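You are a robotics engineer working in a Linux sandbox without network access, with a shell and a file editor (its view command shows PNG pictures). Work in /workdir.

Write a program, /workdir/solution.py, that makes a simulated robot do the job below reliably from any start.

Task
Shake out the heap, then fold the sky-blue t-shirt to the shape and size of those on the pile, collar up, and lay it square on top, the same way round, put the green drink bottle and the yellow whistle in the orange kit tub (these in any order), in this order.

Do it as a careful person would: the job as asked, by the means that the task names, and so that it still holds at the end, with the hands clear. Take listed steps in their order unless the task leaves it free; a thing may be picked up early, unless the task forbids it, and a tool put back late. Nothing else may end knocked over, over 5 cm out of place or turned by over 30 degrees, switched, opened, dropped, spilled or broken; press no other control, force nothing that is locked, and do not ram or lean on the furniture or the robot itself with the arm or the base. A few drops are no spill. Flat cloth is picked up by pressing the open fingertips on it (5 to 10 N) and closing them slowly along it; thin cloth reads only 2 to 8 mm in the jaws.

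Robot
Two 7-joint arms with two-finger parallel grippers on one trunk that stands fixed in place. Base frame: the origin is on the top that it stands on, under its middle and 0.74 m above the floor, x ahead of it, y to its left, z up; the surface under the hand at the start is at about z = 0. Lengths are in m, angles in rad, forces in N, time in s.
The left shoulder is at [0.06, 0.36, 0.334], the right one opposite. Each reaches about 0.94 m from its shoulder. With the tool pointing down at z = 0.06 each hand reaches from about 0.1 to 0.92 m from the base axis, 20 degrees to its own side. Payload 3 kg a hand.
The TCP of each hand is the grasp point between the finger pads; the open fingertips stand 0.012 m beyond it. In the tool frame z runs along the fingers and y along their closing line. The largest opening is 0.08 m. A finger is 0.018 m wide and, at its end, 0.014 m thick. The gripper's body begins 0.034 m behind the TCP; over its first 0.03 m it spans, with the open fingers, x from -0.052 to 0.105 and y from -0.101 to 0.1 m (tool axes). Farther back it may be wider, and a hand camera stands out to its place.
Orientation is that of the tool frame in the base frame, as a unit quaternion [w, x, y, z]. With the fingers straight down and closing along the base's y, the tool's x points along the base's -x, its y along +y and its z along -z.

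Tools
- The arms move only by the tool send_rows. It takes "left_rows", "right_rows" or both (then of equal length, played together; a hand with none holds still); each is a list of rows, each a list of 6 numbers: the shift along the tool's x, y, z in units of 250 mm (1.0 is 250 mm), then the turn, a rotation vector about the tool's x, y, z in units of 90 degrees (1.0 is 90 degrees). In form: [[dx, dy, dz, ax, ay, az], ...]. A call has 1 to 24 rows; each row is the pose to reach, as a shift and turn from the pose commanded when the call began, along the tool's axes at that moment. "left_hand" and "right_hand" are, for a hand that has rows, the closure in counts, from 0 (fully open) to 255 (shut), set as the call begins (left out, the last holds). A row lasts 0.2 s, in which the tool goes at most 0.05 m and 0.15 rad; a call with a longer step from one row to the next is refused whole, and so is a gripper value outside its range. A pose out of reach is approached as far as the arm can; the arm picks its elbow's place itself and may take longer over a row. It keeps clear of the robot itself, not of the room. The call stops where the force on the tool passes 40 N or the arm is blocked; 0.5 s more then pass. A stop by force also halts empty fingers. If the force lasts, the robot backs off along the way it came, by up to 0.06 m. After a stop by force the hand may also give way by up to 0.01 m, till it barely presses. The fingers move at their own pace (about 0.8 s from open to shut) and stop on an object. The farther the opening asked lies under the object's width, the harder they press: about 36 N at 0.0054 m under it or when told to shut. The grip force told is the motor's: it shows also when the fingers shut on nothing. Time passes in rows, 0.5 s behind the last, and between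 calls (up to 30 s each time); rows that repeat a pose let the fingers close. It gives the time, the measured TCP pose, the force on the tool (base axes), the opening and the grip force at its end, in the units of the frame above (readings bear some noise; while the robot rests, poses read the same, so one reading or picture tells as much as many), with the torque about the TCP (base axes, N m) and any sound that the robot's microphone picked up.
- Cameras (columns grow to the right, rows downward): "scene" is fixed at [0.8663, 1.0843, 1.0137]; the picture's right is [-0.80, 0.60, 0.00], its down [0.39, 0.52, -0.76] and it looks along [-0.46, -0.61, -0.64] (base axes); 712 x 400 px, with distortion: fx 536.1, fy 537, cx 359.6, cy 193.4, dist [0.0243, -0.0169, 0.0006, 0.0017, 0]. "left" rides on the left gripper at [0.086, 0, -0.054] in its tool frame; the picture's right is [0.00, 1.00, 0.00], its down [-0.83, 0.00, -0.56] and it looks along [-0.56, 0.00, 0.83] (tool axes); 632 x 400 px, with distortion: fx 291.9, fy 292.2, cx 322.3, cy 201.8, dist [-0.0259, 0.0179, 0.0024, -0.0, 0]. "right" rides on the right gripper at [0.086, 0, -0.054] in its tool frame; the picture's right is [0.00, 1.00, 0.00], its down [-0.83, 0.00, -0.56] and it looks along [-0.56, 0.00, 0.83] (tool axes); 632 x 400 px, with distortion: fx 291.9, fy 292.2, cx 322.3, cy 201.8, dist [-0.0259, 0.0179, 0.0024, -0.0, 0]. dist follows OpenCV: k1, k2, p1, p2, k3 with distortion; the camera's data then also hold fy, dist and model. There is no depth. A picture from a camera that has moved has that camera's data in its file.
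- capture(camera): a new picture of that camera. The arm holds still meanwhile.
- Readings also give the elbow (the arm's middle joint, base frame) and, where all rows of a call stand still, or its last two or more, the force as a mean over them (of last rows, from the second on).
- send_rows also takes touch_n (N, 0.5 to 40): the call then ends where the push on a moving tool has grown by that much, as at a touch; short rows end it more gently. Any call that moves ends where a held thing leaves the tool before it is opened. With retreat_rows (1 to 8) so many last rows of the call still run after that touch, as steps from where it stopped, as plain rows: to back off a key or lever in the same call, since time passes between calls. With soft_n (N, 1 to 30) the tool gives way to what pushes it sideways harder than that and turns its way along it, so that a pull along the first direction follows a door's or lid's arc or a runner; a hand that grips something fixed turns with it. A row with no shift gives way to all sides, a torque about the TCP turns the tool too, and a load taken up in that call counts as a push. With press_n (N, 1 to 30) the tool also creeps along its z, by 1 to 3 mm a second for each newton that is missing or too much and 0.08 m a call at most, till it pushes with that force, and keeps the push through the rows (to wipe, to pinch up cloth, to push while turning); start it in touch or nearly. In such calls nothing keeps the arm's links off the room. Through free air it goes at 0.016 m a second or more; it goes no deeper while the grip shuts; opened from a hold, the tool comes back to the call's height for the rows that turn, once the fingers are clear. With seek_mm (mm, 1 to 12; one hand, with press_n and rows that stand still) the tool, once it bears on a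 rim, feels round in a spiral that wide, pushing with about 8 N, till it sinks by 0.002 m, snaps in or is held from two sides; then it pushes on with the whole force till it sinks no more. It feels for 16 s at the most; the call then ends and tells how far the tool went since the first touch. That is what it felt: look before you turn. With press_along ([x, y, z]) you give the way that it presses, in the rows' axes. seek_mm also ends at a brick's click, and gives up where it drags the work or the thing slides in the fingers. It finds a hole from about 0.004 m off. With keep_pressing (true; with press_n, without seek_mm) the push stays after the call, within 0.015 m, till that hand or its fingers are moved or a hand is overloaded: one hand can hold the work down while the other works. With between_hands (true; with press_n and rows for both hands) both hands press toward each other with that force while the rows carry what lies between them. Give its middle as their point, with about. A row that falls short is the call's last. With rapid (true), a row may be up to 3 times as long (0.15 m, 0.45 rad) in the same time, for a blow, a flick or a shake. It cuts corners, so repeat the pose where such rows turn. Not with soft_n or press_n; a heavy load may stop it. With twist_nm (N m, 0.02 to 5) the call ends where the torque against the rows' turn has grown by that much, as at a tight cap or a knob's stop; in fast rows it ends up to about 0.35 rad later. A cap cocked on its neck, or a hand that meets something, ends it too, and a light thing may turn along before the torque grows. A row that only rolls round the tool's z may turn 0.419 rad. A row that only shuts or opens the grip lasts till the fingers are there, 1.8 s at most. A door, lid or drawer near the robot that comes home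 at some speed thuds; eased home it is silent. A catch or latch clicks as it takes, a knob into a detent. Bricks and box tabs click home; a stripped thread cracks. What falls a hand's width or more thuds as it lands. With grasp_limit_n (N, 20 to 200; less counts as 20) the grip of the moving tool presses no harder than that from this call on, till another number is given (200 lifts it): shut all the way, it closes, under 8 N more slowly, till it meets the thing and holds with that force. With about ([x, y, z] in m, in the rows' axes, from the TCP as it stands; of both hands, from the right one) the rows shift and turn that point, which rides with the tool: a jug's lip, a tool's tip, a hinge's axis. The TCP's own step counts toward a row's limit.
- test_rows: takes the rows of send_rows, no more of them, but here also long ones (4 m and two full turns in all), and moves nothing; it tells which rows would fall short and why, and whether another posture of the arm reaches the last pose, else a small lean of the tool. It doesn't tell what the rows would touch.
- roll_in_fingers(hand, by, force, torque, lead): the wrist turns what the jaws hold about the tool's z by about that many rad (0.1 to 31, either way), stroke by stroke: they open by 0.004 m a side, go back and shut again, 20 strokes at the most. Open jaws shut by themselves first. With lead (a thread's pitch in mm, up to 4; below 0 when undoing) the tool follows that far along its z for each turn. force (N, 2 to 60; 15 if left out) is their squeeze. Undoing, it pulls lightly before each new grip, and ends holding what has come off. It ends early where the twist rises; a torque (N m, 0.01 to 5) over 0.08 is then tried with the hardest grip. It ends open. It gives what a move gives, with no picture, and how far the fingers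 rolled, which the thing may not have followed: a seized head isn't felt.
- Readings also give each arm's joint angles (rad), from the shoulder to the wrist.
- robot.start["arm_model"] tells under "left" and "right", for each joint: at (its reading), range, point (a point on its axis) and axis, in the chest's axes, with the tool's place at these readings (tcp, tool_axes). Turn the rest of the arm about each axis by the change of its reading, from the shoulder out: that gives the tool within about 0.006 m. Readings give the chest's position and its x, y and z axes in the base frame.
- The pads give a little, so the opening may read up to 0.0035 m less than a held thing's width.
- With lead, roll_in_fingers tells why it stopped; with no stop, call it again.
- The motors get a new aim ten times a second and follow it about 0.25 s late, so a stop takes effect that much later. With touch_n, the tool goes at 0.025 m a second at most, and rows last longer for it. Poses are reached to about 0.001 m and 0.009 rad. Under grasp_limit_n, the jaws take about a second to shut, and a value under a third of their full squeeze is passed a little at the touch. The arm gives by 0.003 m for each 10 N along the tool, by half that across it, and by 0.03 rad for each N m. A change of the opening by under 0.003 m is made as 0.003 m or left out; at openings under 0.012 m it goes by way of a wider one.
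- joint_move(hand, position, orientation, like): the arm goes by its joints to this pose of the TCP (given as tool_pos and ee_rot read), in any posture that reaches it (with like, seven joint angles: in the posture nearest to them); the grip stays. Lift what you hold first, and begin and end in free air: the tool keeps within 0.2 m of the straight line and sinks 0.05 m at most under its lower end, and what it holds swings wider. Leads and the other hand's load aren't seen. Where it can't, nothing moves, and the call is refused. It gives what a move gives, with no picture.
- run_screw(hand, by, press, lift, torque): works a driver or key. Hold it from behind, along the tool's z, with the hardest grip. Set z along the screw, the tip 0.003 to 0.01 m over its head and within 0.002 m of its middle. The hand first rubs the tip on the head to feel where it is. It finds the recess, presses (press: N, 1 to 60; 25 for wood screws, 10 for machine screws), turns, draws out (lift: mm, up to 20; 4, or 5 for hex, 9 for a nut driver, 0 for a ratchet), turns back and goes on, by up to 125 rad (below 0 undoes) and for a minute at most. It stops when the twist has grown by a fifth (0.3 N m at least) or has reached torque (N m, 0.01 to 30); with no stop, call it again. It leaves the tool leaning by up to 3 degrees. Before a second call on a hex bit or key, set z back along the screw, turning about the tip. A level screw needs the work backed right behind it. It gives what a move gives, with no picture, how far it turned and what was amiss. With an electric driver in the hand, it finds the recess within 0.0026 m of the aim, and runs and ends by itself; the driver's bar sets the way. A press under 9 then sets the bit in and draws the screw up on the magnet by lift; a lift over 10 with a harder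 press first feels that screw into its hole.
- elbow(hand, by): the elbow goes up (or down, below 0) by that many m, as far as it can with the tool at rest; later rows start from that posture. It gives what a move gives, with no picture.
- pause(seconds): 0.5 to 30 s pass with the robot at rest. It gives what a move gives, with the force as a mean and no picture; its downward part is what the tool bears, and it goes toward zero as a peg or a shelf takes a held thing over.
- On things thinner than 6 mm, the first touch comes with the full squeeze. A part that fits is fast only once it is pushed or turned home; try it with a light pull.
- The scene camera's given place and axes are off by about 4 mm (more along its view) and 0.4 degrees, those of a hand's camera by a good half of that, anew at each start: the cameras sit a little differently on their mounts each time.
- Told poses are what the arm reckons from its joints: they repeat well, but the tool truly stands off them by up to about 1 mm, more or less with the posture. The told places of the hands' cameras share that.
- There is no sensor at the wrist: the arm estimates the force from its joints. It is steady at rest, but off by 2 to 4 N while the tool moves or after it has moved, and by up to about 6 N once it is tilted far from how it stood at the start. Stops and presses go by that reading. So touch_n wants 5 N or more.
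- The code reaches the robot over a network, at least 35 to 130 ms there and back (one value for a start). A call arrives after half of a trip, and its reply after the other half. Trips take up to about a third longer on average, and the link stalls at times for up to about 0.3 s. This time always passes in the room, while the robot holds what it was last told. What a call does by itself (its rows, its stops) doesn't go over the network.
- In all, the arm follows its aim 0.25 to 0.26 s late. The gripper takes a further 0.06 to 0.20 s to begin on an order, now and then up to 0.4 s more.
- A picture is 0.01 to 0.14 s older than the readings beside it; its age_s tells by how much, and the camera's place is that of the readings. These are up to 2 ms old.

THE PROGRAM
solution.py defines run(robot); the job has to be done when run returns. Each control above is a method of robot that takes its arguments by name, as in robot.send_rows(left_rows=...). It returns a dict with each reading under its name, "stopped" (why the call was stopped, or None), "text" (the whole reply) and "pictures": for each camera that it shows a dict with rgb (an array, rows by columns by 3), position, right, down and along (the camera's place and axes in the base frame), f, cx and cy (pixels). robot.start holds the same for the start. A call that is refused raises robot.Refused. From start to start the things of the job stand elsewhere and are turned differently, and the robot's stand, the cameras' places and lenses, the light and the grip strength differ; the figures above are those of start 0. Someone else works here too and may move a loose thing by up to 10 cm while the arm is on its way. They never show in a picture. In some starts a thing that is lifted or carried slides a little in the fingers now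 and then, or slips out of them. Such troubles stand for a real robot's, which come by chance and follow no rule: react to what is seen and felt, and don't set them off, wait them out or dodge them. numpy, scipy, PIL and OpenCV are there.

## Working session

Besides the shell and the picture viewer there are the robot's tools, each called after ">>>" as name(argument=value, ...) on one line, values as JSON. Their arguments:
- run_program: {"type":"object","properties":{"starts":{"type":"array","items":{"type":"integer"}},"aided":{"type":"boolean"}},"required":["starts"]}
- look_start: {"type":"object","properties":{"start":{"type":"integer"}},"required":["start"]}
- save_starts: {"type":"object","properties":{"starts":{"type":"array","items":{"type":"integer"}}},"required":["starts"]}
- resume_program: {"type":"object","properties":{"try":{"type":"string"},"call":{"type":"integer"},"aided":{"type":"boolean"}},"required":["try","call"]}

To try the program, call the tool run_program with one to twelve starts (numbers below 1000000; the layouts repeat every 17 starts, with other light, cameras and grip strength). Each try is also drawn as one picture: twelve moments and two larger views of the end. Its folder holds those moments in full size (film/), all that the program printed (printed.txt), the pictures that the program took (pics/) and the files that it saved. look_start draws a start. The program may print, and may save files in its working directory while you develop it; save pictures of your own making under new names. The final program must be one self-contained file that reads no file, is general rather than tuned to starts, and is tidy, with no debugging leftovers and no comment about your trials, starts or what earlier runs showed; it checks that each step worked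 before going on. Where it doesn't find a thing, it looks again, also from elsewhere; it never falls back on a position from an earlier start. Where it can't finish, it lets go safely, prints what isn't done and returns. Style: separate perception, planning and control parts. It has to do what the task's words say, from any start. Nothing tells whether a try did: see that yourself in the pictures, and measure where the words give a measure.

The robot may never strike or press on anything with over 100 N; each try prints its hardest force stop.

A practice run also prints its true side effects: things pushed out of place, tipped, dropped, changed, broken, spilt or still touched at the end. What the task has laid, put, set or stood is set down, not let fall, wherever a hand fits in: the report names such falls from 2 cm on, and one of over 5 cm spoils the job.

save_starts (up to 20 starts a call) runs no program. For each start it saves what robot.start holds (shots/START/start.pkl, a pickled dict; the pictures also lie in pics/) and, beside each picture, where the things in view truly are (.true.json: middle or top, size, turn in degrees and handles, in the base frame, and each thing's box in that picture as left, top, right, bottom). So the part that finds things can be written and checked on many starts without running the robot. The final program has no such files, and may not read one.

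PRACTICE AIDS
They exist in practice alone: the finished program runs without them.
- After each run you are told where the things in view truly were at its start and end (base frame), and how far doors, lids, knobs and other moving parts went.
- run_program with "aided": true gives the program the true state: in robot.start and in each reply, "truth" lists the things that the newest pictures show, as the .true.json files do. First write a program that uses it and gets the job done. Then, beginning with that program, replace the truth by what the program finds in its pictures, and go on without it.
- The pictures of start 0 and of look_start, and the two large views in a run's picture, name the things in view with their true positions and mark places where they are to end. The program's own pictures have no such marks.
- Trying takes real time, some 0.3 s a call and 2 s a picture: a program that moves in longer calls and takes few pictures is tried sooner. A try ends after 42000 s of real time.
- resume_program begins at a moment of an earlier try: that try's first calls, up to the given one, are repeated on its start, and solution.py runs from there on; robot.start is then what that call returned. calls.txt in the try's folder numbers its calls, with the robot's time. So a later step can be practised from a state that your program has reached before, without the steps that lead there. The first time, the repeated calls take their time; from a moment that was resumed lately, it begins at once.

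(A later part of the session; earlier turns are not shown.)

```bash
cd /workdir; cat dev/src/0_head.py dev/src/4_planning.py
```

```text
"""Shake out and fold a t-shirt, lay it on the pile, and pack the kit tub.

Parts: geometry, perception (hand cameras), planning, control, and the job itself.
Lengths are in m and angles in rad, in the base frame unless noted otherwise.
"""
from collections import namedtuple
from copy import copy

import cv2
import numpy as np
from scipy import ndimage
from scipy.optimize import least_squares
from scipy.spatial import cKDTree
from scipy.spatial.transform import Rotation

# --- The robot ---
HANDS = ("left", "right")
SIDE = {"left": 1.0, "right": -1.0}
SHOULDER = {"left": np.array([0.06, 0.36]), "right": np.array([0.06, -0.36])}
SHOULDER_Z = 0.334
REACH = (0.29, 0.79)        # from the shoulder's axis, fingers straight down
SHOULDER_ROOM = 0.24        # what a wrist keeps from the other shoulder's axis
TRUNK_ROOM = 0.14           # ... and from the trunk's
NARROWEST = 0.076           # half the least distance of two hands that face each other
FULL_GAP = 0.08
TIP = 0.012                 # the fingertips stand this far beyond the TCP
CAMERA_PLACE = np.array([0.086, 0.0, -0.054])
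CAMERA_TILT = np.arctan2(0.56, 0.83)
# The hand's body from above, as discs: (along the heading, along the closing line, radius).
HAND_BODY = np.array([[0, -0.08, 0.03], [0, -0.04, 0.032], [0, 0.04, 0.032], [0, 0.08, 0.03],
                      [0.028, 0, 0.028], [-0.045, 0, 0.025], [-0.082, 0, 0.026]])

# --- The things ---
LAYER = 0.0022              # thickness of the cloth
HEM_HALF = 0.1625
SHIRT_LENGTH = 0.435
# One half of the flat shirt: (across, along from the hem to the collar).
SHIRT_HALF = np.array([[HEM_HALF, 0.0], [0.162, 0.25], [0.2, 0.245], [0.238, 0.335],
                       [0.15, 0.402], [0.055, SHIRT_LENGTH], [0.02, 0.42]])
SHIRT_OUTLINE = np.vstack([SHIRT_HALF, SHIRT_HALF[::-1] * [-1, 1]])
# ... and the part of it that has to be there for the shirt to count as flat.
SHIRT_BODY = np.array([[0.145, 0.012], [0.145, 0.25], [0.135, 0.37], [0.06, 0.408], [0.02, 0.39]])
CORNER_INSET = 0.013        # from a corner along the edge to the middle of the fingers
PILE_TOP = 0.05
PILE_BOARD = np.array([0.21, 0.25])
TUB_SIZE = np.array([0.12, 0.16])
TUB_RIM = 0.058
TUB_FLOOR = 0.012
BOARD_TOP = 0.008
BOTTLE_RADIUS = 0.027
BOTTLE_PROFILE = ((0.002, 0.026), (0.1, BOTTLE_RADIUS), (0.128, 0.02), (0.14, 0.006))   # (height, radius)
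BOTTLE_MIDDLE, BOTTLE_CAP = 0.06, 0.124


class Trouble(Exception):
    """A step did not work and cannot be repeated."""


class Spoilt(Exception):
    """The shirt has to be spread out again."""


# =============================================================================
# Geometry
# =============================================================================

def unit(v):
    return np.asarray(v, float) / max(np.linalg.norm(v), 1e-9)


def norm(v):
    return float(np.linalg.norm(v))


def bearing(v):
    return float(np.arctan2(v[1], v[0]))


def toward(angle):
    return np.array([np.cos(angle), np.sin(angle)])


def wrap(angle):
    return (angle + np.pi) % (2 * np.pi) - np.pi


def at(point, z):
    return np.array([point[0], point[1], z])


def other(hand):
    return "right" if hand == "left" else "left"


def rectangle(half_width, start, end):
    return np.array([[half_width, start], [half_width, end], [-half_width, end], [-half_width, start]])


def centred_rectangle(size):
    return rectangle(size[0] / 2, -size[1] / 2, size[1] / 2)


def along_polygon(corners, spacing):
    """Points spread evenly along a closed polygon."""
    closed = np.vstack([corners, corners[:1]])
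    run = np.r_[0, np.cumsum(np.linalg.norm(np.diff(closed, axis=0), axis=1))]
    steps = np.linspace(0, run[-1], max(int(run[-1] / spacing), 4), endpoint=False)
    return np.column_stack([np.interp(steps, run, closed[:, k]) for k in (0, 1)])


class Frame(namedtuple("Frame", "origin angle")):
    """A frame on the table. Local points are (across, along); `angle` is the bearing of along."""

    @property
    def along(self):
        return toward(self.angle)

    @property
    def across(self):
        return toward(self.angle - np.pi / 2)

    def world(self, local):
        return self.origin + np.asarray(local, float) @ np.array([self.across, self.along])

    def local(self, points):
        return (np.asarray(points, float) - self.origin) @ np.array([self.across, self.along]).T

    def shifted(self, across, along):
        return Frame(self.world([across, along]), self.angle)


# =============================================================================
# Planning
# =============================================================================
# A hand's way is an array of waypoints (x, y, z, yaw, pitch). Yaw is the heading, square to the
# closing line and away from the camera; pitch tips the fingers toward the heading.

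SAFE_Z = 0.19               # clears the standing bottle
PINCH_Z = TIP + 0.0013      # the fingertips bear on one layer of cloth, but never on the bare table
PINCH_GAP = 0.034           # opening for a pinch at a single edge
THICK_GAP = 0.045           # ... at a folded one
HEAP_GAP = 0.05             # ... and in the heap
PINCH_OUTSIDE = 0.003       # the outer finger comes down this far outside the edge
LIGHT_GIVE, FIRM_GIVE = 0.0017, 0.003   # the arm gives like a spring: these make about 6 and 10 N
FOLD_SLACK = 0.007          # cloth that a fold's bend takes up
COMB_HEIGHT = 0.005
COMB_GAP = 0.018
COMB_LENGTH = 0.04
LAY_LEAD = 0.03             # how far a shirt is dragged as it is trailed down
WIDEST_SPAN = 0.56
SIDE_ARC, CROSS_ARC = 0.95, 0.8
SIDE_BEND = 0.005
CROSS_CREASE = 0.25         # from the collar; taking the fold in the fingers rolls it back from there
CLOSE_PITCH = 0.1           # keeps the wrists of two facing hands apart
CARRY_GAP, CARRY_INSIDE, CARRY_PITCH, CARRY_HANG = 0.04, 0.0, 0.3, 0.22
CARRY_BEFORE, CARRY_SHORT, CARRY_END_Z, CARRY_SPEED, CARRY_COMB = 0.035, 0.02, 0.026, 0.16, 0.02
PILE_SPARE = 0.05
LAY_SPEED, FOLD_SPEED = 0.3, 0.2
SIZE_TOLERANCE = 0.022
FACING, ABREAST, ANY_TURN = (0.0,), (np.pi / 2, -np.pi / 2), (0.0, 0.5, -0.5, 1.0, -1.0)

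# A way to trail the shirt down, in the frame in which it comes to lie: where the hands hold it,
# which way they travel, and how far it hangs down from them.
Lay = namedtuple("Lay", "holds travel hang")
HEM_HOLD = HEM_HALF - PINCH_GAP + PINCH_OUTSIDE
HEM_LAY = Lay(np.array([[-HEM_HOLD, CORNER_INSET], [HEM_HOLD, CORNER_INSET]]), np.array([0, -1]), 0.43)
SLEEVE_LAY = Lay(np.array([[-0.215, 0.3], [0.215, 0.3]]), np.array([0, 1]), 0.32)
SIDE_LAYS = {side: Lay(np.array([[side * HEM_HOLD, CORNER_INSET], [side * HEM_HOLD, 0.28]]), np.array([side, 0]), 0.38)
             for side in (-1, 1)}


def waypoint(point, z, yaw, pitch=0.0):
    return np.array([point[0], point[1], z, yaw, pitch])


def pinch_depth(gap=PINCH_GAP):
    """How far inside the edge the cloth is held after a pinch."""
    return gap - PINCH_OUTSIDE


def reach_margin(hand, points, spare=0.0):
    """How far inside the hand's reach the points are; `spare` is what leaning the hand may add."""
    points = np.asarray(points)[..., :2]
    own, foreign = (np.linalg.norm(points - SHOULDER[h], axis=-1) for h in (hand, other(hand)))
    free = np.min([own - REACH[0], REACH[1] - own, foreign - SHOULDER_ROOM], axis=0) + spare
    return np.minimum(free, np.linalg.norm(points, axis=-1) - TRUNK_ROOM)


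def arm_clearance(hand, point, obstacle):
    """How far an obstacle stays from the upper part of the arm whose hand is at a point."""
    arm, offset = 0.7 * (point - SHOULDER[hand]), obstacle - SHOULDER[hand]
    nearest = np.clip((offset * arm).sum(-1) / (arm * arm).sum(-1), 0, 1)[..., None] * arm
    return np.linalg.norm(offset - nearest, axis=-1)


def pair_margin(left, right, spare=0.0, clearance=0.18):
    """Margin for both hands to be at their points at once, without the arms meeting."""
    apart = np.linalg.norm(left - right, axis=-1)
    uncrossed = left[..., 1] - right[..., 1] + np.interp(apart, [0.15, 0.28], [-0.07, 0.06])
    return np.min([reach_margin("left", left, spare), reach_margin("right", right, spare), uncrossed,
                   arm_clearance("left", left, right) - clearance,
                   arm_clearance("right", right, left) - clearance], axis=0)


def shared(first, second):
    """Two points, in their order, each under the hand that takes it."""
    hands = HANDS if pair_margin(first, second, 0.02) >= pair_margin(second, first, 0.02) else HANDS[::-1]
    return dict(zip(hands, (first, second)))


def within_wrist(hand, way):
    """The way with its yaws unwrapped and placed best in the wrist's range, and the margin left."""
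    way = np.array(way, float)
    way[:, 3] = np.unwrap(way[:, 3])
    offset = way[:, :2] - SHOULDER[hand]
    turn = way[:, 3] - np.unwrap(np.arctan2(offset[:, 1], offset[:, 0])) + SIDE[hand] * 0.83
    shift = -2 * np.pi * np.round((turn.max() + turn.min()) / (4 * np.pi))
    way[:, 3] += shift
    return way, 2.75 - np.abs(turn + shift).max()


def best_heading(table, hand, way, yaws):
    """The way turned by that of the yaws which suits the wrist and the surroundings best."""
    def merit(yaw):
        turned, margin = within_wrist(hand, way + [0, 0, 0, yaw, 0])
        low = [table.hand_clearance(w[:2], w[3]) for w in turned if w[2] < 0.025]
        return min([0.1 * margin, 0.025] + low) - 0.002 * yaws.index(yaw)

    return within_wrist(hand, way + [0, 0, 0, max(yaws, key=merit), 0])[0]


def facing_pair(middle, axis, apart, z, pitch=0.0):
    """Waypoints of two hands that face each other; `axis` is the bearing from right to left."""
    return {hand: waypoint(middle + SIDE[hand] * apart / 2 * toward(axis), z, axis - np.pi * (hand == "left"), pitch)
            for hand in HANDS}


def pair_ways(table, pairs, turns=FACING):
    """The ways through pairs of waypoints, each hand turned by that of the turns which suits it best."""
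    return {hand: best_heading(table, hand, np.array([pair[hand] for pair in pairs]), turns) for hand in HANDS}


def pair_line(points):
    """The middle of the two hands' points, the bearing from right to left, and their distance."""
    span = points["left"] - points["right"]
    return points["right"] + span / 2, np.pi / 2 + wrap(bearing(span) - np.pi / 2), norm(span)


def grasp_margin(table, points, turns):
    """Margin for two hands to pinch at their points, facing each other but for one of the turns."""
    margins = [pair_margin(points["left"], points["right"], 0.02)]
    for hand, point in points.items():
        yaws = pair_line(points)[1] - np.pi * (hand == "left") + np.array(turns)
        margins += [max(table.hand_clearance(point, yaw) for yaw in yaws) + 0.012,
                    table.room(table.finger_room, point) - 0.015]
    return float(min(margins))


def left_side(frame):
    """The sign of `across` on which the left hand works."""
    return 1.0 if frame.across[1] > 0 else -1.0


def hands_across(frame):
    """The hands in the order in which they work along a frame's `across`."""
    return HANDS[::-int(left_side(frame))]


# --- Where to lay the shirt ---

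class Sites:
    """Margins for a frame of one bearing, for many places of its origin at once."""

    GRID = np.stack(np.meshgrid(np.arange(0.12, 0.75, 0.01), np.arange(-0.4, 0.45, 0.01)), -1).reshape(-1, 2)

    def __init__(self, table, angle, origins=GRID):
        self.table, self.angle, self.origins = table, angle, origins
        self.frame = Frame(np.zeros(2), angle)
        self.left = left_side(self.frame)

    def place(self, across, along):
        return self.origins + self.frame.world([across, along])

    def cloth(self, polygon):
        inner = (polygon + polygon.mean(0)) / 2
        points = np.vstack([polygon, along_polygon(polygon, 0.05), along_polygon(inner, 0.08)])
        return np.min([self.table.room(self.table.cloth_room, self.place(*p)) for p in points], axis=0)

    def hand(self, across, along, yaws):
        return 0.01 + np.max([self.table.hand_clearance(self.place(across, along), self.angle + yaw)
                              for yaw in yaws], axis=0)

    def pair(self, across, along, spare=0.02, clearance=0.18):
        return pair_margin(self.place(self.left * across, along), self.place(-self.left * across, along), spare, clearance)

    def facing(self, along):
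        """Two hands that face each other across the folded shirt, down at the table."""
        return np.min([self.pair(NARROWEST, along)]
                      + [self.hand(s * NARROWEST, along, [s * np.pi / 2]) for s in (-1, 1)], axis=0)

    def hem(self):
        """Two hands abreast at the corners of the hem."""
        return np.min([self.pair(HEM_HOLD, CORNER_INSET)]
                      + [self.hand(s * 0.145, CORNER_INSET, [0, np.pi]) for s in (-1, 1)], axis=0)

    def side(self):
        """Two hands at the hem corner and the armpit of the side that is the easier to take."""
        margins = []
        for lay in SIDE_LAYS.values():
            corner, armpit = (self.place(*hold) for hold in lay.holds)
            margins.append(np.min([np.maximum(pair_margin(corner, armpit), pair_margin(armpit, corner))]
                                  + [self.hand(*hold, [0, np.pi]) for hold in lay.holds], axis=0))
        return np.max(margins, axis=0)

    def lay(self, lay, hands):
        """The hands on their way as they trail the shirt down."""
        holds = dict(zip(hands, lay.holds))
        return np.min([pair_margin(*(self.place(*holds[hand] - back * lay.travel) for hand in HANDS), spare, clearance)
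                       for back, spare, clearance in ((0, 0.04, 0.18), (lay.hang / 2, 0.06, 0.225),
                                                      (lay.hang + LAY_LEAD, 0.06, 0.225))], axis=0)

    def shaking(self, lay, hands):
        """A shirt is shaken out to lie here, so that it can be taken by its hem or by a side next."""
        margins = [self.lay(lay, hands), self.hem(), self.side(), self.cloth(rectangle(0.17, -0.02, 0.3))]
        margins += [self.hand(*hold, np.arange(4) * np.pi / 2) for hold in lay.holds]
        return np.minimum(np.min(margins, axis=0), 0.03)

    def folding(self):
        """The least margin over all that the hands do to lay a shirt here and fold it."""
        margins = [self.cloth(SHIRT_OUTLINE), self.hem(), self.lay(HEM_LAY, hands_across(self.frame)),
                   self.facing(0.385), self.facing(-0.01)]
        for s in (-1, 1):
            hems = np.array([self.place(s * across, 0.015) for across in (0.145, 0.01)])
            sleeves = np.array([self.place(s * across, 0.32) for across in (0.215, -0.05)])
            margins += [np.maximum(pair_margin(hems, sleeves, 0.02).min(0), pair_margin(sleeves, hems, 0.02).min(0)),
                        self.hand(s * 0.215, 0.32, [0, np.pi])]
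        return np.min(margins, axis=0)

    def taking_up(self):
        """The shirt that was folded here is taken by the corners of its fold."""
        return np.minimum(self.cloth(rectangle(0.095, -0.03, 0.19)), self.facing(0.155))

    def stacking(self):
        """Both hands trail a folded shirt onto a pile that has its middle here."""
        ahead = np.minimum(self.place(0, 0.115)[:, 0] - 0.32, self.place(0, -0.15)[:, 0] - 0.26)
        return np.min([self.pair(NARROWEST, 0.115, PILE_SPARE, 0.1), self.pair(NARROWEST, -0.15, 0.09, 0.1), ahead], axis=0)


def best_site(table, pile, most_turn, margin):
    """The frame, about the pile's way round, where a margin (a function of `Sites`) is widest; and that margin."""
    choices = []
    for turn in np.radians(np.arange(-most_turn, most_turn + 1, 7.5)):
        sites = Sites(table, wrap(turn + np.pi * (left_side(pile) > 0)))
        margins = margin(sites)
        choices.append((Frame(sites.origins[np.argmax(margins)], sites.angle), margins.max()))
    return max(choices, key=lambda choice: choice[1])


def off_middle(sites):
    return np.linalg.norm(sites.place(0, 0.15) - sites.table.middle, axis=1)


def plan_folding_site(table, pile):
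    """Where to fold the shirt, given the frame of the pile as it will stand when the shirt goes onto it."""
    later = table.with_pile(pile)

    def merit(sites):
        margin = np.minimum(sites.folding(), Sites(later, sites.angle).taking_up())
        return np.minimum(margin, 0.03) - 0.01 * off_middle(sites) - 0.005 * abs(np.sin(sites.angle - pile.angle))

    return best_site(table, pile, 60, merit)[0]


def plan_first_site(table, pile):
    """Where to lay the shirt by its sleeves."""
    return best_site(table, pile, 45, lambda sites: sites.shaking(SLEEVE_LAY, hands_across(pile))
                     - 0.05 * off_middle(sites) - 0.02 * abs(np.sin(sites.angle)))[0]


def plan_side_lay(table, pile, hem, front_up):
    """How to take the shirt by one side and lay it back up, about the pile's way round.

    Returns the side, the hands for hem corner and armpit, the lay and its site; None if there is no way.
    """
    choices = []
    for side in (-1, 1):
        lay = SIDE_LAYS[-side if front_up else side]
        for hands in (HANDS, HANDS[::-1]):
            margin = grasp_margin(table, dict(zip(hands, hem.world(SIDE_LAYS[side].holds))), FACING + (np.pi,))
            if margin > -0.02:
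                site, room = best_site(table, pile, 60, lambda sites: sites.shaking(lay, hands) - 0.03 * off_middle(sites))
                choices.append((min(margin, room) + 0.1 * room, side, hands, lay, site))
    return max(choices, key=lambda choice: choice[0])[1:] if choices else None


def plan_lay(table, points, turns, lay, hands, site, apart, end_z):
    """Ways for two hands that take cloth at their points, shake it out and trail it flat onto a site.

    `apart` is their distance before and after the stretch. The stages: pinch, lift, stretch, shake and lay.
    """
    middle, first, span = pair_line(points)
    end, last, _ = pair_line(dict(zip(hands, site.world(lay.holds))))
    run = site.world(lay.travel * (lay.hang + LAY_LEAD)) - site.origin
    over, top = end - 0.7 * run, lay.hang + 0.06
    lift = [facing_pair(middle, first, span, 0.12), facing_pair(middle, first, apart[0], lay.hang + 0.02)]
    lift += [facing_pair(middle + t * (over - middle), first + t * (last - first), apart[0], top)
             for t in np.linspace(0, 1, 2 + int(abs(last - first) / 0.3))[1:]]
    shake = [facing_pair(over, last, apart[1], top + rise) for rise in (0.09, -0.01, 0.08, 0.0)]
    trail = [facing_pair(end - back * run, last, apart[1], z)
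             for back, z in ((1, lay.hang + 0.03), (0.1, end_z + 0.04), (0, end_z))]
    stages = [[facing_pair(middle, first, span, TIP)], lift, [facing_pair(over, last, apart[1], top)], shake + trail]
    ways = pair_ways(table, [pair for stage in stages for pair in stage], turns)
    ends = np.cumsum([len(stage) for stage in stages])
    return [{hand: way[end - len(stage):end] for hand, way in ways.items()} for stage, end in zip(stages, ends)]


def narrowed(ways, apart):
    """The ways of two hands, brought no farther apart than that."""
    span = ways["left"][:, :2] - ways["right"][:, :2]
    excess = span * np.maximum(1 - apart / np.linalg.norm(span, axis=1, keepdims=True), 0) / 2
    return {hand: way - SIDE[hand] * np.pad(excess, ((0, 0), (0, 3))) for hand, way in ways.items()}


# --- Heap, folds and carry ---

def plan_heap_drag(table, corners):
    """One hand draws the heap by a corner to where both hands can take it."""
    t = np.linspace(0, 1, 14)[:, None]
    heights = np.r_[TIP, np.full(len(t) - 2, 0.07), 0.03]
    ends = [np.array([x, y]) for x in np.arange(0.32, 0.53, 0.05) for y in np.arange(-0.2, 0.21, 0.04)]
    choices = []
    for corner, inward in corners:
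        start = corner + 0.03 * inward
        hand = choose_hand(start)

        def merit(track):
            behind = np.linalg.norm(track - track[-1], axis=1)
            tails = [track[np.argmin(np.abs(behind - length))] for length in (0.3, 0.43)]
            grasps = [grasp_margin(table, shared(tail, track[-1]), FACING) for tail in tails]
            return (min(*grasps, 0.02, reach_margin(hand, track, 0.06).min())
                    + 0.1 * np.minimum(table.room(table.cloth_room, track[2:]), 0.14).mean()
                    + 0.1 * min(*table.room(table.cloth_room, np.array(tails + [track[-1]])), 0.16))

        track = max((start + t * (end - start) + np.sin(np.pi * t) * bow * toward(bearing(end - start) + np.pi / 2)
                     for end in ends for bow in (-0.12, -0.06, 0, 0.06, 0.12)), key=merit)
        yaws = [bearing(inward) + flip + turn for turn in (0, 0.4, -0.4, 0.8, -0.8, 1.2, -1.2) for flip in (0, np.pi)]
        way = best_heading(table, hand, np.array([waypoint(p, z, 0.0) for p, z in zip(track, heights)]), yaws)
        margin = min(reach_margin(hand, start, 0.03), table.hand_clearance(start, way[0, 3]) + 0.01, 0.03)
        choices.append((margin - 0.02 * norm(start - table.middle), hand, way))
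    return max(choices, key=lambda choice: choice[0])[1:]


def fold_arc(start, end, height, land_z, count):
    """Waypoints (yaw still zero) that turn a flap over without pulling at the cloth under it."""
    t = np.linspace(0, 1, count + 1)
    z = TIP + LAYER + height * (1 - np.abs(2 * t - 1) ** 1.5) + t * (land_z - TIP - LAYER)
    return np.array([waypoint(start + s * (end - start), h, 0.0) for s, h in zip(t, z)])


def plan_side_fold(table, frame, side, edges, crease):
    """Ways that fold one side in at across = side * crease; `edges` are its hem and sleeve points."""
    ways = {}
    for (hand, edge), facing in zip(shared(*edges).items(), (0.0, np.pi)):
        across, along = frame.local(edge)
        flap = side * across - pinch_depth() - crease
        start, end = (frame.world([side * u, along]) for u in (crease + flap, crease - flap + FOLD_SLACK))
        arc = fold_arc(start, end, SIDE_ARC * flap, TIP + COMB_HEIGHT + 2 * LAYER, 8)
        ways[hand] = best_heading(table, hand, arc, [frame.angle + facing, frame.angle + facing + np.pi])
    return ways


def plan_cross_fold(frame, edges, crease):
    """Ways that fold the collar end over at along = crease; `edges` are the two shoulder points."""
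    ways = {}
    for hand, edge in zip(hands_across(frame), edges):
        across, along = frame.local(edge)
        flap = along - pinch_depth(THICK_GAP) - crease
        start, end = (frame.world([across, v]) for v in (crease + flap, crease - flap + 2.5 * FOLD_SLACK))
        arc = fold_arc(start, end, CROSS_ARC * flap, TIP + COMB_HEIGHT + 4 * LAYER, 14)
        ways[hand] = within_wrist(hand, arc + [0, 0, 0, frame.angle + np.sign(across) * np.pi / 2, CLOSE_PITCH])[0]
    return ways


def plan_carry(table, package, edges, pile):
    """Ways that take the folded shirt by the two `edges` of its fold, hang it, and trail it onto the pile."""
    hands, half = hands_across(pile.frame), pile.size[1] / 2
    middle, first, apart = pair_line(dict(zip(hands, edges - (pinch_depth(CARRY_GAP) + CARRY_INSIDE) * package.along)))
    last, top = pair_line(dict(zip(hands, pile.frame.world([[-1, 0], [1, 0]]))))[1], PILE_TOP + CARRY_HANG + 0.03
    up, over = middle - 0.08 * package.along, pile.frame.world([0, -half - CARRY_BEFORE])
    pairs = [facing_pair(middle, first, apart, TIP, CLOSE_PITCH),
             facing_pair(middle - 0.015 * package.along, first, apart, 0.06, CLOSE_PITCH)]
    pairs += [facing_pair(up + t * (over - up), first + t * (last - first), apart, top, CARRY_PITCH) for t in (0, 0.33, 0.67, 1)]
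    pairs += [facing_pair(pile.frame.world([0, along]), last, apart, PILE_TOP + z, CARRY_PITCH) for along, z in
              ((-half - CARRY_BEFORE, CARRY_HANG - 0.005), (half - CARRY_SHORT - 0.015, CARRY_END_Z + 0.014),
               (half - CARRY_SHORT, CARRY_END_Z))]
    return pair_ways(table, pairs)


# --- The pile's board ---

def plan_pile_shift(table, pile):
    """The least shift (across, along) of the pile's board that brings it well within reach of both hands."""
    shifts = np.stack(np.meshgrid(np.arange(-25, 26), np.arange(-45, 46)), -1).reshape(-1, 2) * 0.01
    sites = Sites(table, pile.angle, pile.world(shifts))
    margin = sites.stacking()
    if margin[len(shifts) // 2] > -0.02:
        return np.zeros(2)
    for point in along_polygon(centred_rectangle(PILE_BOARD), 0.04):
        fresh = (np.abs(shifts + point) > PILE_BOARD / 2 + 0.04).any(1)
        margin = np.minimum(margin, np.where(fresh, table.room(table.cloth_room, sites.place(*point)), 1))
    cost = np.abs(shifts) @ [1, 1.5] + 0.05 * (shifts != 0).sum(1) - 10 * np.minimum(margin, 0)
    return shifts[np.argmin(cost)]


def plan_push(pile, step):
    """The hand and its way (start, end) that pushes the board by a step across or along, with open fingers."""
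    direction = unit(pile.world(step) - pile.origin)
    edge = pile.origin - direction * (np.abs(unit(step)) @ PILE_BOARD / 2 + 0.01)
    track = edge + np.array([[-0.022], [norm(step)]]) * direction
    hand = min(HANDS, key=lambda hand: norm(pile.origin - SHOULDER[hand]))
    aside = toward(bearing(direction) + np.pi / 2)
    if reach_margin(hand, track[0]) < 0:
        track += 0.03 * np.sign(aside @ (edge - SHOULDER[hand])) * aside
    # The hand leans away from the pile, if the wrist allows with its camera uppermost.
    for yaw, pitch in ((bearing(-direction), -0.5), (bearing(direction), 0.3)):
        z = 0.0025 + TIP * np.cos(pitch) + 0.009 * abs(np.sin(pitch))
        way, margin = within_wrist(hand, [waypoint(point, z, yaw, pitch) for point in track])
        if margin > 0.3:
            break
    return hand, way


# --- The kit ---

def choose_hand(*points):
    return max(HANDS, key=lambda hand: min(reach_margin(hand, point) for point in points))


def plan_parking(table, bottle, tub, keep_off):
    """A free place for the bottle, far from where the shirt is handled."""
    spots = table.xy[table.of("table") & table.on_table]
    margins = [table.room(table.cloth_room, spots) - 0.065, table.room(table.hand_room, spots) - 0.11, spots[:, 0] - 0.2]
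    margins += [np.linalg.norm(spots - point, axis=1) - distance for point, distance in keep_off]
    merits = [np.minimum(np.min(margins + [reach_margin(hand, spots) - 0.01], axis=0), 0.015)
              + min(reach_margin(hand, bottle, 0.02), 0) + 0.01 * (hand == choose_hand(tub)) for hand in HANDS]
    return spots[np.argmax(np.max(merits, axis=0) + 0.15 * np.abs(spots[:, 1] - table.middle[1]))]


def any_way_round(point):
    return [Frame(point, k * np.pi / 4) for k in range(8)]


def tub_places(tub, item, whistle):
    """Frames for a thing in the tub: the whistle goes into a corner, the bottle clear of it."""
    if whistle is None:
        return [Frame(tub.world([u * 0.017, v * 0.034]), tub.angle + np.pi * (v < 0)) for u in (-1, 1) for v in (-1, 1)]
    u, v = np.where(tub.local(whistle) < 0, -1, 1)
    if item.round:
        return [Frame(tub.world([-u * 0.006, -v * 0.028]), angle) for angle in np.arange(12) * np.pi / 6]
    return [Frame(tub.world([-u * 0.001, -v * 0.004]), bearing(tub.world([-u * 0.38, v * 0.92]) - tub.origin))]


def finger_clearance(tub, grasp, opening):
    """How far the open fingers stay from the tub's wall as they come down."""
    fingers = grasp[:2] + np.array([[-1], [1]]) * (opening / 2 + 0.01) * toward(grasp[3] + np.pi / 2)
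    return np.linalg.norm(np.maximum(np.abs(tub.local(fingers)) - TUB_SIZE / 2, 0), axis=1).min() - 0.017


def plan_transfers(table, tub, item, opening, places):
    """Ways to take a thing to one of the places, best first: (hand, grasp and release waypoints)."""
    low, choices = item.z < TUB_RIM, []
    for hand in HANDS:
        for turn in np.arange(0, 8, 1 if item.round else 4) * np.pi / 4:
            for place in places:
                way, margin = within_wrist(hand, [waypoint(item.frame.origin, item.z, item.frame.angle + turn), waypoint(
                    place.origin, item.z, item.frame.angle + turn + wrap(place.angle - item.frame.angle))])
                merit = min(0.1 * margin, reach_margin(hand, way).min(), 0.03)
                merit += 0.002 * sum(np.cos(w[3] - bearing(w[:2] - SHOULDER[hand])) for w in way)
                if low:
                    merit += 0.2 * min(table.hand_clearance(way[0, :2], way[0, 3]), 0.01) - 0.025 * abs(np.sin(turn))
                    merit += 5 * min(finger_clearance(tub, way[0], opening), 0)
                choices.append((merit, hand, way))
    return [choice[1:] for choice in sorted(choices, key=lambda choice: -choice[0])]
```

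```bash
cd /workdir; cat dev/src/5_control.py
```

```text
# =============================================================================
# Control
# =============================================================================

ROW_TIME = 0.2
FAST, STEADY, SLOW, CREEP = 0.48, 0.22, 0.1, 0.01       # m/s
REST_POSTURE = [-0.23, -0.6, 0.0, 2.1, 0.0, 0.7, -0.23]


def attitude(hand, way_point):
    """The tool's axes at a waypoint, leaning in or out only as far as the arm's reach asks."""
    point, (yaw, pitch) = way_point[:3], way_point[3:]
    upright = Rotation.from_euler("ZY", [yaw, -pitch]).as_matrix() @ np.diag([-1.0, 1.0, -1.0])
    axis = np.cross(at(unit(point[:2] - SHOULDER[hand]), 0), [0, 0, 1.0])

    def leaning(lean):
        axes = Rotation.from_rotvec(axis * lean).as_matrix() @ upright
        flange = point - 0.207 * axes[:, 2]
        arm = flange - at(SHOULDER[hand], SHOULDER_Z)
        wrist = norm(arm - 0.088 * unit(arm - axes[:, 2] * (arm @ axes[:, 2])))
        return axes, wrist, norm(flange[:2] - SHOULDER[other(hand)])

    lean, (axes, wrist, room) = 0.0, leaning(0.0)
    while (wrist > 0.7 or room < SHOULDER_ROOM - 0.02) and lean < 0.9:
        lean += 0.01
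        axes, wrist, room = leaning(lean)
    while wrist < 0.224 and lean > -0.6 and point[2] < 0.36:
        lean -= 0.01
        axes, wrist, room = leaning(lean)
    return axes


def fingertip_dip(hand, way_point, gap):
    """How much lower than those of an upright hand the fingertips reach at a waypoint."""
    return np.abs(attitude(hand, way_point)[2]) @ [0.009, gap / 2 + 0.014, TIP] - TIP


def eye_waypoint(hand, camera, yaw=0.0, lean=0.17):
    """The waypoint that puts the hand's camera at a place, looking down and `lean` ahead."""
    axes = Rotation.from_euler("ZY", [yaw, CAMERA_TILT - lean]).as_matrix() @ np.diag([-1.0, 1.0, -1.0])
    point = np.asarray(camera) - axes @ CAMERA_PLACE
    return within_wrist(hand, [waypoint(point, point[2], yaw, lean - CAMERA_TILT)])[0][0]


class Arms:
    """Moves the two hands along waypoints and takes their pictures."""

    def __init__(self, robot):
        self.robot, self.reading = robot, robot.start
        self.casts, self.aim, self.place = {}, {}, {}
        for hand in HANDS:
            self._adopt(hand)

    def pose(self, hand):
        w, x, y, z = self.reading[hand + "_ee_rot"]
        return np.array(self.reading[hand + "_tool_pos"], float), Rotation.from_quat([x, y, z, w]).as_matrix()

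    def gap(self, hand):
        return self.reading[hand + "_finger_gap"]

    def force(self, hand):
        return np.array(self.reading[hand + "_force"], float)

    def _adopt(self, hand):
        """Carry on from where the hand really is."""
        point, axes = self.aim[hand] = self.pose(hand)
        yaw = bearing(axes[:2, 1]) - np.pi / 2
        pitch = np.arctan2(axes[:2, 2] @ toward(yaw), -axes[2, 2])
        self.place[hand] = within_wrist(hand, [waypoint(point, point[2], yaw, pitch)])[0][0]

    def _poses(self, ways, speeds):
        """Row by row, the waypoint and the pose of each hand."""
        rapid = max(speeds) > 0.245
        most_turn = 0.32 if rapid else 0.13
        place, pose, rows = {h: self.place[h] for h in ways}, {h: self.aim[h] for h in ways}, []
        for k, speed in enumerate(speeds):
            steps = {h: ways[h][k] - place[h] for h in ways}
            if k < len(speeds) - 1 and all(not step.any() for step in steps.values()):
                continue
            count = max(int(np.ceil(max(norm(s[:3]) / (speed * ROW_TIME), norm(s[3:]) / most_turn, 1) - 1e-6))
                        for s in steps.values())
            for i in range(1, count + 1):
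                mid = {h: place[h] + steps[h] * i / count for h in ways}
                turns = {h: Rotation.from_matrix(pose[h][1].T @ attitude(h, mid[h])).as_rotvec() for h in ways}
                parts = max(int(np.ceil(max(norm(turn) / (1.1 * most_turn), 1))) for turn in turns.values())
                for t in np.arange(1, parts + 1) / parts:
                    rows.append({h: (mid[h], (pose[h][0] + t * (mid[h][:3] - pose[h][0]),
                                              pose[h][1] @ Rotation.from_rotvec(t * turns[h]).as_matrix()))
                                 for h in ways})
                pose = {h: rows[-1][h][1] for h in ways}
            place = {h: ways[h][k] for h in ways}
        return rows, rapid

    def _row(self, hand, pose):
        point, axes = self.aim[hand]
        turn = Rotation.from_matrix(axes.T @ pose[1]).as_rotvec()
        return [float(v) for v in np.r_[axes.T @ (pose[0] - point) / 0.25, turn / (np.pi / 2)]]

    def move(self, ways, speed=STEADY, gap=None, **options):
        """Follow the ways, one speed for all or one for each leg. True if the hands got there."""
        ways = {hand: np.array(way, float) for hand, way in ways.items()}
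        rows, rapid = self._poses(ways, np.broadcast_to(speed, len(next(iter(ways.values())))))
        if rapid:
            options["rapid"] = True
        for first in range(0, len(rows), 24):
            chunk = rows[first:first + 24]
            for hand in ways:
                options[hand + "_rows"] = [self._row(hand, row[hand][1]) for row in chunk]
                if gap is not None:
                    options[hand + "_hand"] = int(round(255 * (1 - gap / FULL_GAP)))
            self.reading = self.robot.send_rows(**options)
            arrived = not self.reading["stopped"] and all(self._is_at(h, chunk[-1][h][1]) for h in ways)
            for hand in ways:
                self.place[hand], self.aim[hand] = chunk[-1][hand]
                if not arrived or "press_n" in options:
                    self._adopt(hand)
            if not arrived:
                return False
        return True

    def _is_at(self, hand, pose):
        point, axes = self.pose(hand)
        return norm(point - pose[0]) < 0.012 and Rotation.from_matrix(axes.T @ pose[1]).magnitude() < 0.06

    def can_follow(self, hand, way):
        """Whether the robot says that the hand alone can follow the way from where it is."""
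        rows, _ = self._poses({hand: np.array(way)}, [0.7] * len(way))
        chosen = [rows[int(k)] for k in np.linspace(0, len(rows) - 1, min(len(rows), 24))]
        try:
            reply = self.robot.test_rows(**{hand + "_rows": [self._row(hand, row[hand][1]) for row in chosen]})
        except self.robot.Refused:
            return False
        return "fall short" not in reply["text"]

    def shifted(self, hand, offset=(0, 0), rise=0.0):
        return self.place[hand] + np.r_[offset, rise, 0, 0]

    def raised(self, hand, z=SAFE_Z):
        return self.shifted(hand, rise=max(z - self.place[hand][2], 0))

    def route(self, hand, goal, height=SAFE_Z):
        """Up, round the arm's own base, over the goal and down to it."""
        start, over = self.raised(hand, height), np.r_[goal[:2], max(goal[2], height), goal[3:]]
        between = start + np.array([[0.33], [0.67]]) * (over - start)
        radii = [norm(w[:2] - SHOULDER[hand]) for w in (start, over)]
        for w in between:
            outward = w[:2] - SHOULDER[hand]
            w[:2] = SHOULDER[hand] + unit(outward) * max(norm(outward), min(*radii, 0.4))
        return np.array([start, *between, over, goal])

    def travel(self, goals, gap=None, insist=True):
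        """Take empty hands to waypoints, over everything on the table; a hand with none goes to rest."""
        def go(hands):
            return self.move({hand: self.route(hand, goals[hand]) for hand in hands}, FAST, gap)

        resting = {hand: self.rest_waypoint(hand) for hand in HANDS if hand not in goals}
        goals = {**{h: w for h, w in resting.items() if norm(w - self.place[h]) > 0.02}, **goals}
        for hand in HANDS:
            if np.abs(self.reading[hand + "_joint angles"])[[0, 2]].max() > 1.9:
                self._unwind(hand)
        if not goals or go(list(goals)):
            return
        for attempt in range(2):
            if all([go([hand]) for hand in goals]):
                return
            for hand in HANDS:
                self._unwind(hand)
        if insist:
            raise Trouble("the hands cannot get to where they are needed")

    def _unwind(self, hand):
        """Take an empty hand to its rest, with the elbow straight up."""
        rest = self.rest_waypoint(hand)
        if not self.move({hand: [self.raised(hand, 0.25)]}, FAST) and self.place[hand][2] < 0.12:
            return
        x, y, z, w = Rotation.from_matrix(attitude(hand, rest)).as_quat()
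        try:
            self.reading = self.robot.joint_move(hand=hand, position=[float(v) for v in rest[:3]],
                                                 orientation=[float(v) for v in (w, x, y, z)], like=REST_POSTURE)
        except self.robot.Refused:
            self.move({hand: self.route(hand, rest)}, FAST)
        self._adopt(hand)

    def rest_waypoint(self, hand):
        return waypoint((0.36, 0.43 * SIDE[hand]), 0.5, 0.0)

    def picture(self, hand):
        view = View(self.robot.capture(camera=hand)["pictures"][hand], self.casts.get(hand))
        self.casts[hand] = view.cast
        return view

    def look(self, point, height):
        """A picture of a place from above, or from as near to that as an arm gets."""
        hand = "left" if point[1] > 0 else "right"
        outward = point[:2] - SHOULDER[hand]
        if outward[0] < 0.15 and SIDE[hand] * outward[1] > 0.15:
            yaw, ahead = bearing(outward), 0.0
        else:
            yaw, ahead = 0.0, max(0.27 - point[0], -0.03)
        eye = eye_waypoint(hand, at(point[:2] + ahead * toward(yaw), height), yaw, 0.13 - np.arctan(ahead / height))
        self.travel({hand: eye}, FULL_GAP, insist=False)
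        return self.picture(hand)

    def squeeze(self, hands, gap, shifts=None, rows=5, **options):
        """Set the opening while the hands creep by their shifts."""
        shifts = shifts or {}
        creep = np.minimum(np.arange(1, rows + 1) / 2, 1)
        ways = {hand: [self.shifted(hand, t * shifts.get(hand, np.zeros(2)) + 1e-4 * (k % 2))
                       for k, t in enumerate(creep)] for hand in hands}
        return self.move(ways, STEADY, gap, **options)

    def hover(self, starts, gap):
        self.travel({hand: np.r_[w[:2], max(w[2] + 0.09, 0.13), w[3:]] for hand, w in starts.items()}, gap)

    def pinch(self, grips, gap, inward=None, give=LIGHT_GIVE, support=0.0):
        """Press the open fingertips on cloth and close them, ending at the waypoints `grips`.

        With `inward`, the inner finger stands still while the outer one sweeps the edge up to it.
        """
        shifts = {hand: inward[hand] * gap / 2 if inward else np.zeros(2) for hand in grips}
        starts = {hand: np.r_[w[:2] - shifts[hand], support + PINCH_Z, w[3:]] for hand, w in grips.items()}
        floors = {hand: w[2] + fingertip_dip(hand, w, gap) for hand, w in starts.items()}
        self.hover(starts, gap)
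        down = {hand: [np.r_[w[:2], floors[hand] + give - LIGHT_GIVE + rise, w[3:]] for rise in (0.05, 0.02, 0.007, 0)]
                for hand, w in starts.items()}
        self.move(down, [STEADY, 0.15, 0.05, CREEP])
        for _ in range(3):
            rises = {hand: max(self.pose(hand)[0][2] - give, floors[hand]) - self.place[hand][2] for hand in grips}
            if max(np.abs(list(rises.values()))) < 0.001:
                break
            self.move({hand: [self.shifted(hand, rise=rise)] for hand, rise in rises.items()}, 0.012)
        if not self.squeeze(grips, 0.0, shifts) or any(self.gap(hand) > 0.02 for hand in grips):
            self.squeeze(grips, 0.0, rows=3)
        return self.holds(grips)

    def holds(self, hands):
        return all(0.0012 < self.gap(hand) < 0.025 for hand in hands)

    def comb_off(self, directions, length=COMB_LENGTH):
        """Open a little and stroke on low, so that the pinched edge is laid out, then lift."""
        ways = {hand: [self.shifted(hand, direction * run, rise) for run, rise in
                       ((0.001, 0), (0.005, 0), (length, 0), (length + 0.008, 0.02))] for hand, direction in directions.items()}
        self.move(ways, [STEADY, STEADY, SLOW, STEADY], COMB_GAP)

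    def let_go(self, hands):
        self.squeeze(hands, 0.04, rows=3)
        self.move({hand: [self.shifted(hand, rise=0.05)] for hand in hands})

    def set_down(self, hands):
        """Bring whatever the hands still hold down to the table and let go of it."""
        for hand in hands:
            if 0.0012 < self.gap(hand) < 0.062 and self.place[hand][2] > 0.1:
                self.move({hand: [self.shifted(hand, rise=0.1 - self.place[hand][2])]})
        self.let_go(hands)

    def feel_down(self, hand, z, speed=0.025):
        """Lower the hand slowly until it touches something, but not below z."""
        drop = self.place[hand][2] - z
        self.move({hand: [self.shifted(hand, rise=-drop)]}, speed, touch_n=6)
        return bool(self.reading["stopped"])


    def push(self, hand, way):
        """Come down with open fingers where the way starts and push along it. False if something was in the way."""
        start, end = way
        self.hover({hand: start}, FULL_GAP)
        pushed = not self.feel_down(hand, start[2]) and self.move({hand: [end]}, 0.06)
        back = unit(start[:2] - end[:2])
        self.move({hand: [self.shifted(hand, 0.008 * back, 0.004), self.shifted(hand, 0.012 * back, 0.1)]})
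        return pushed
```

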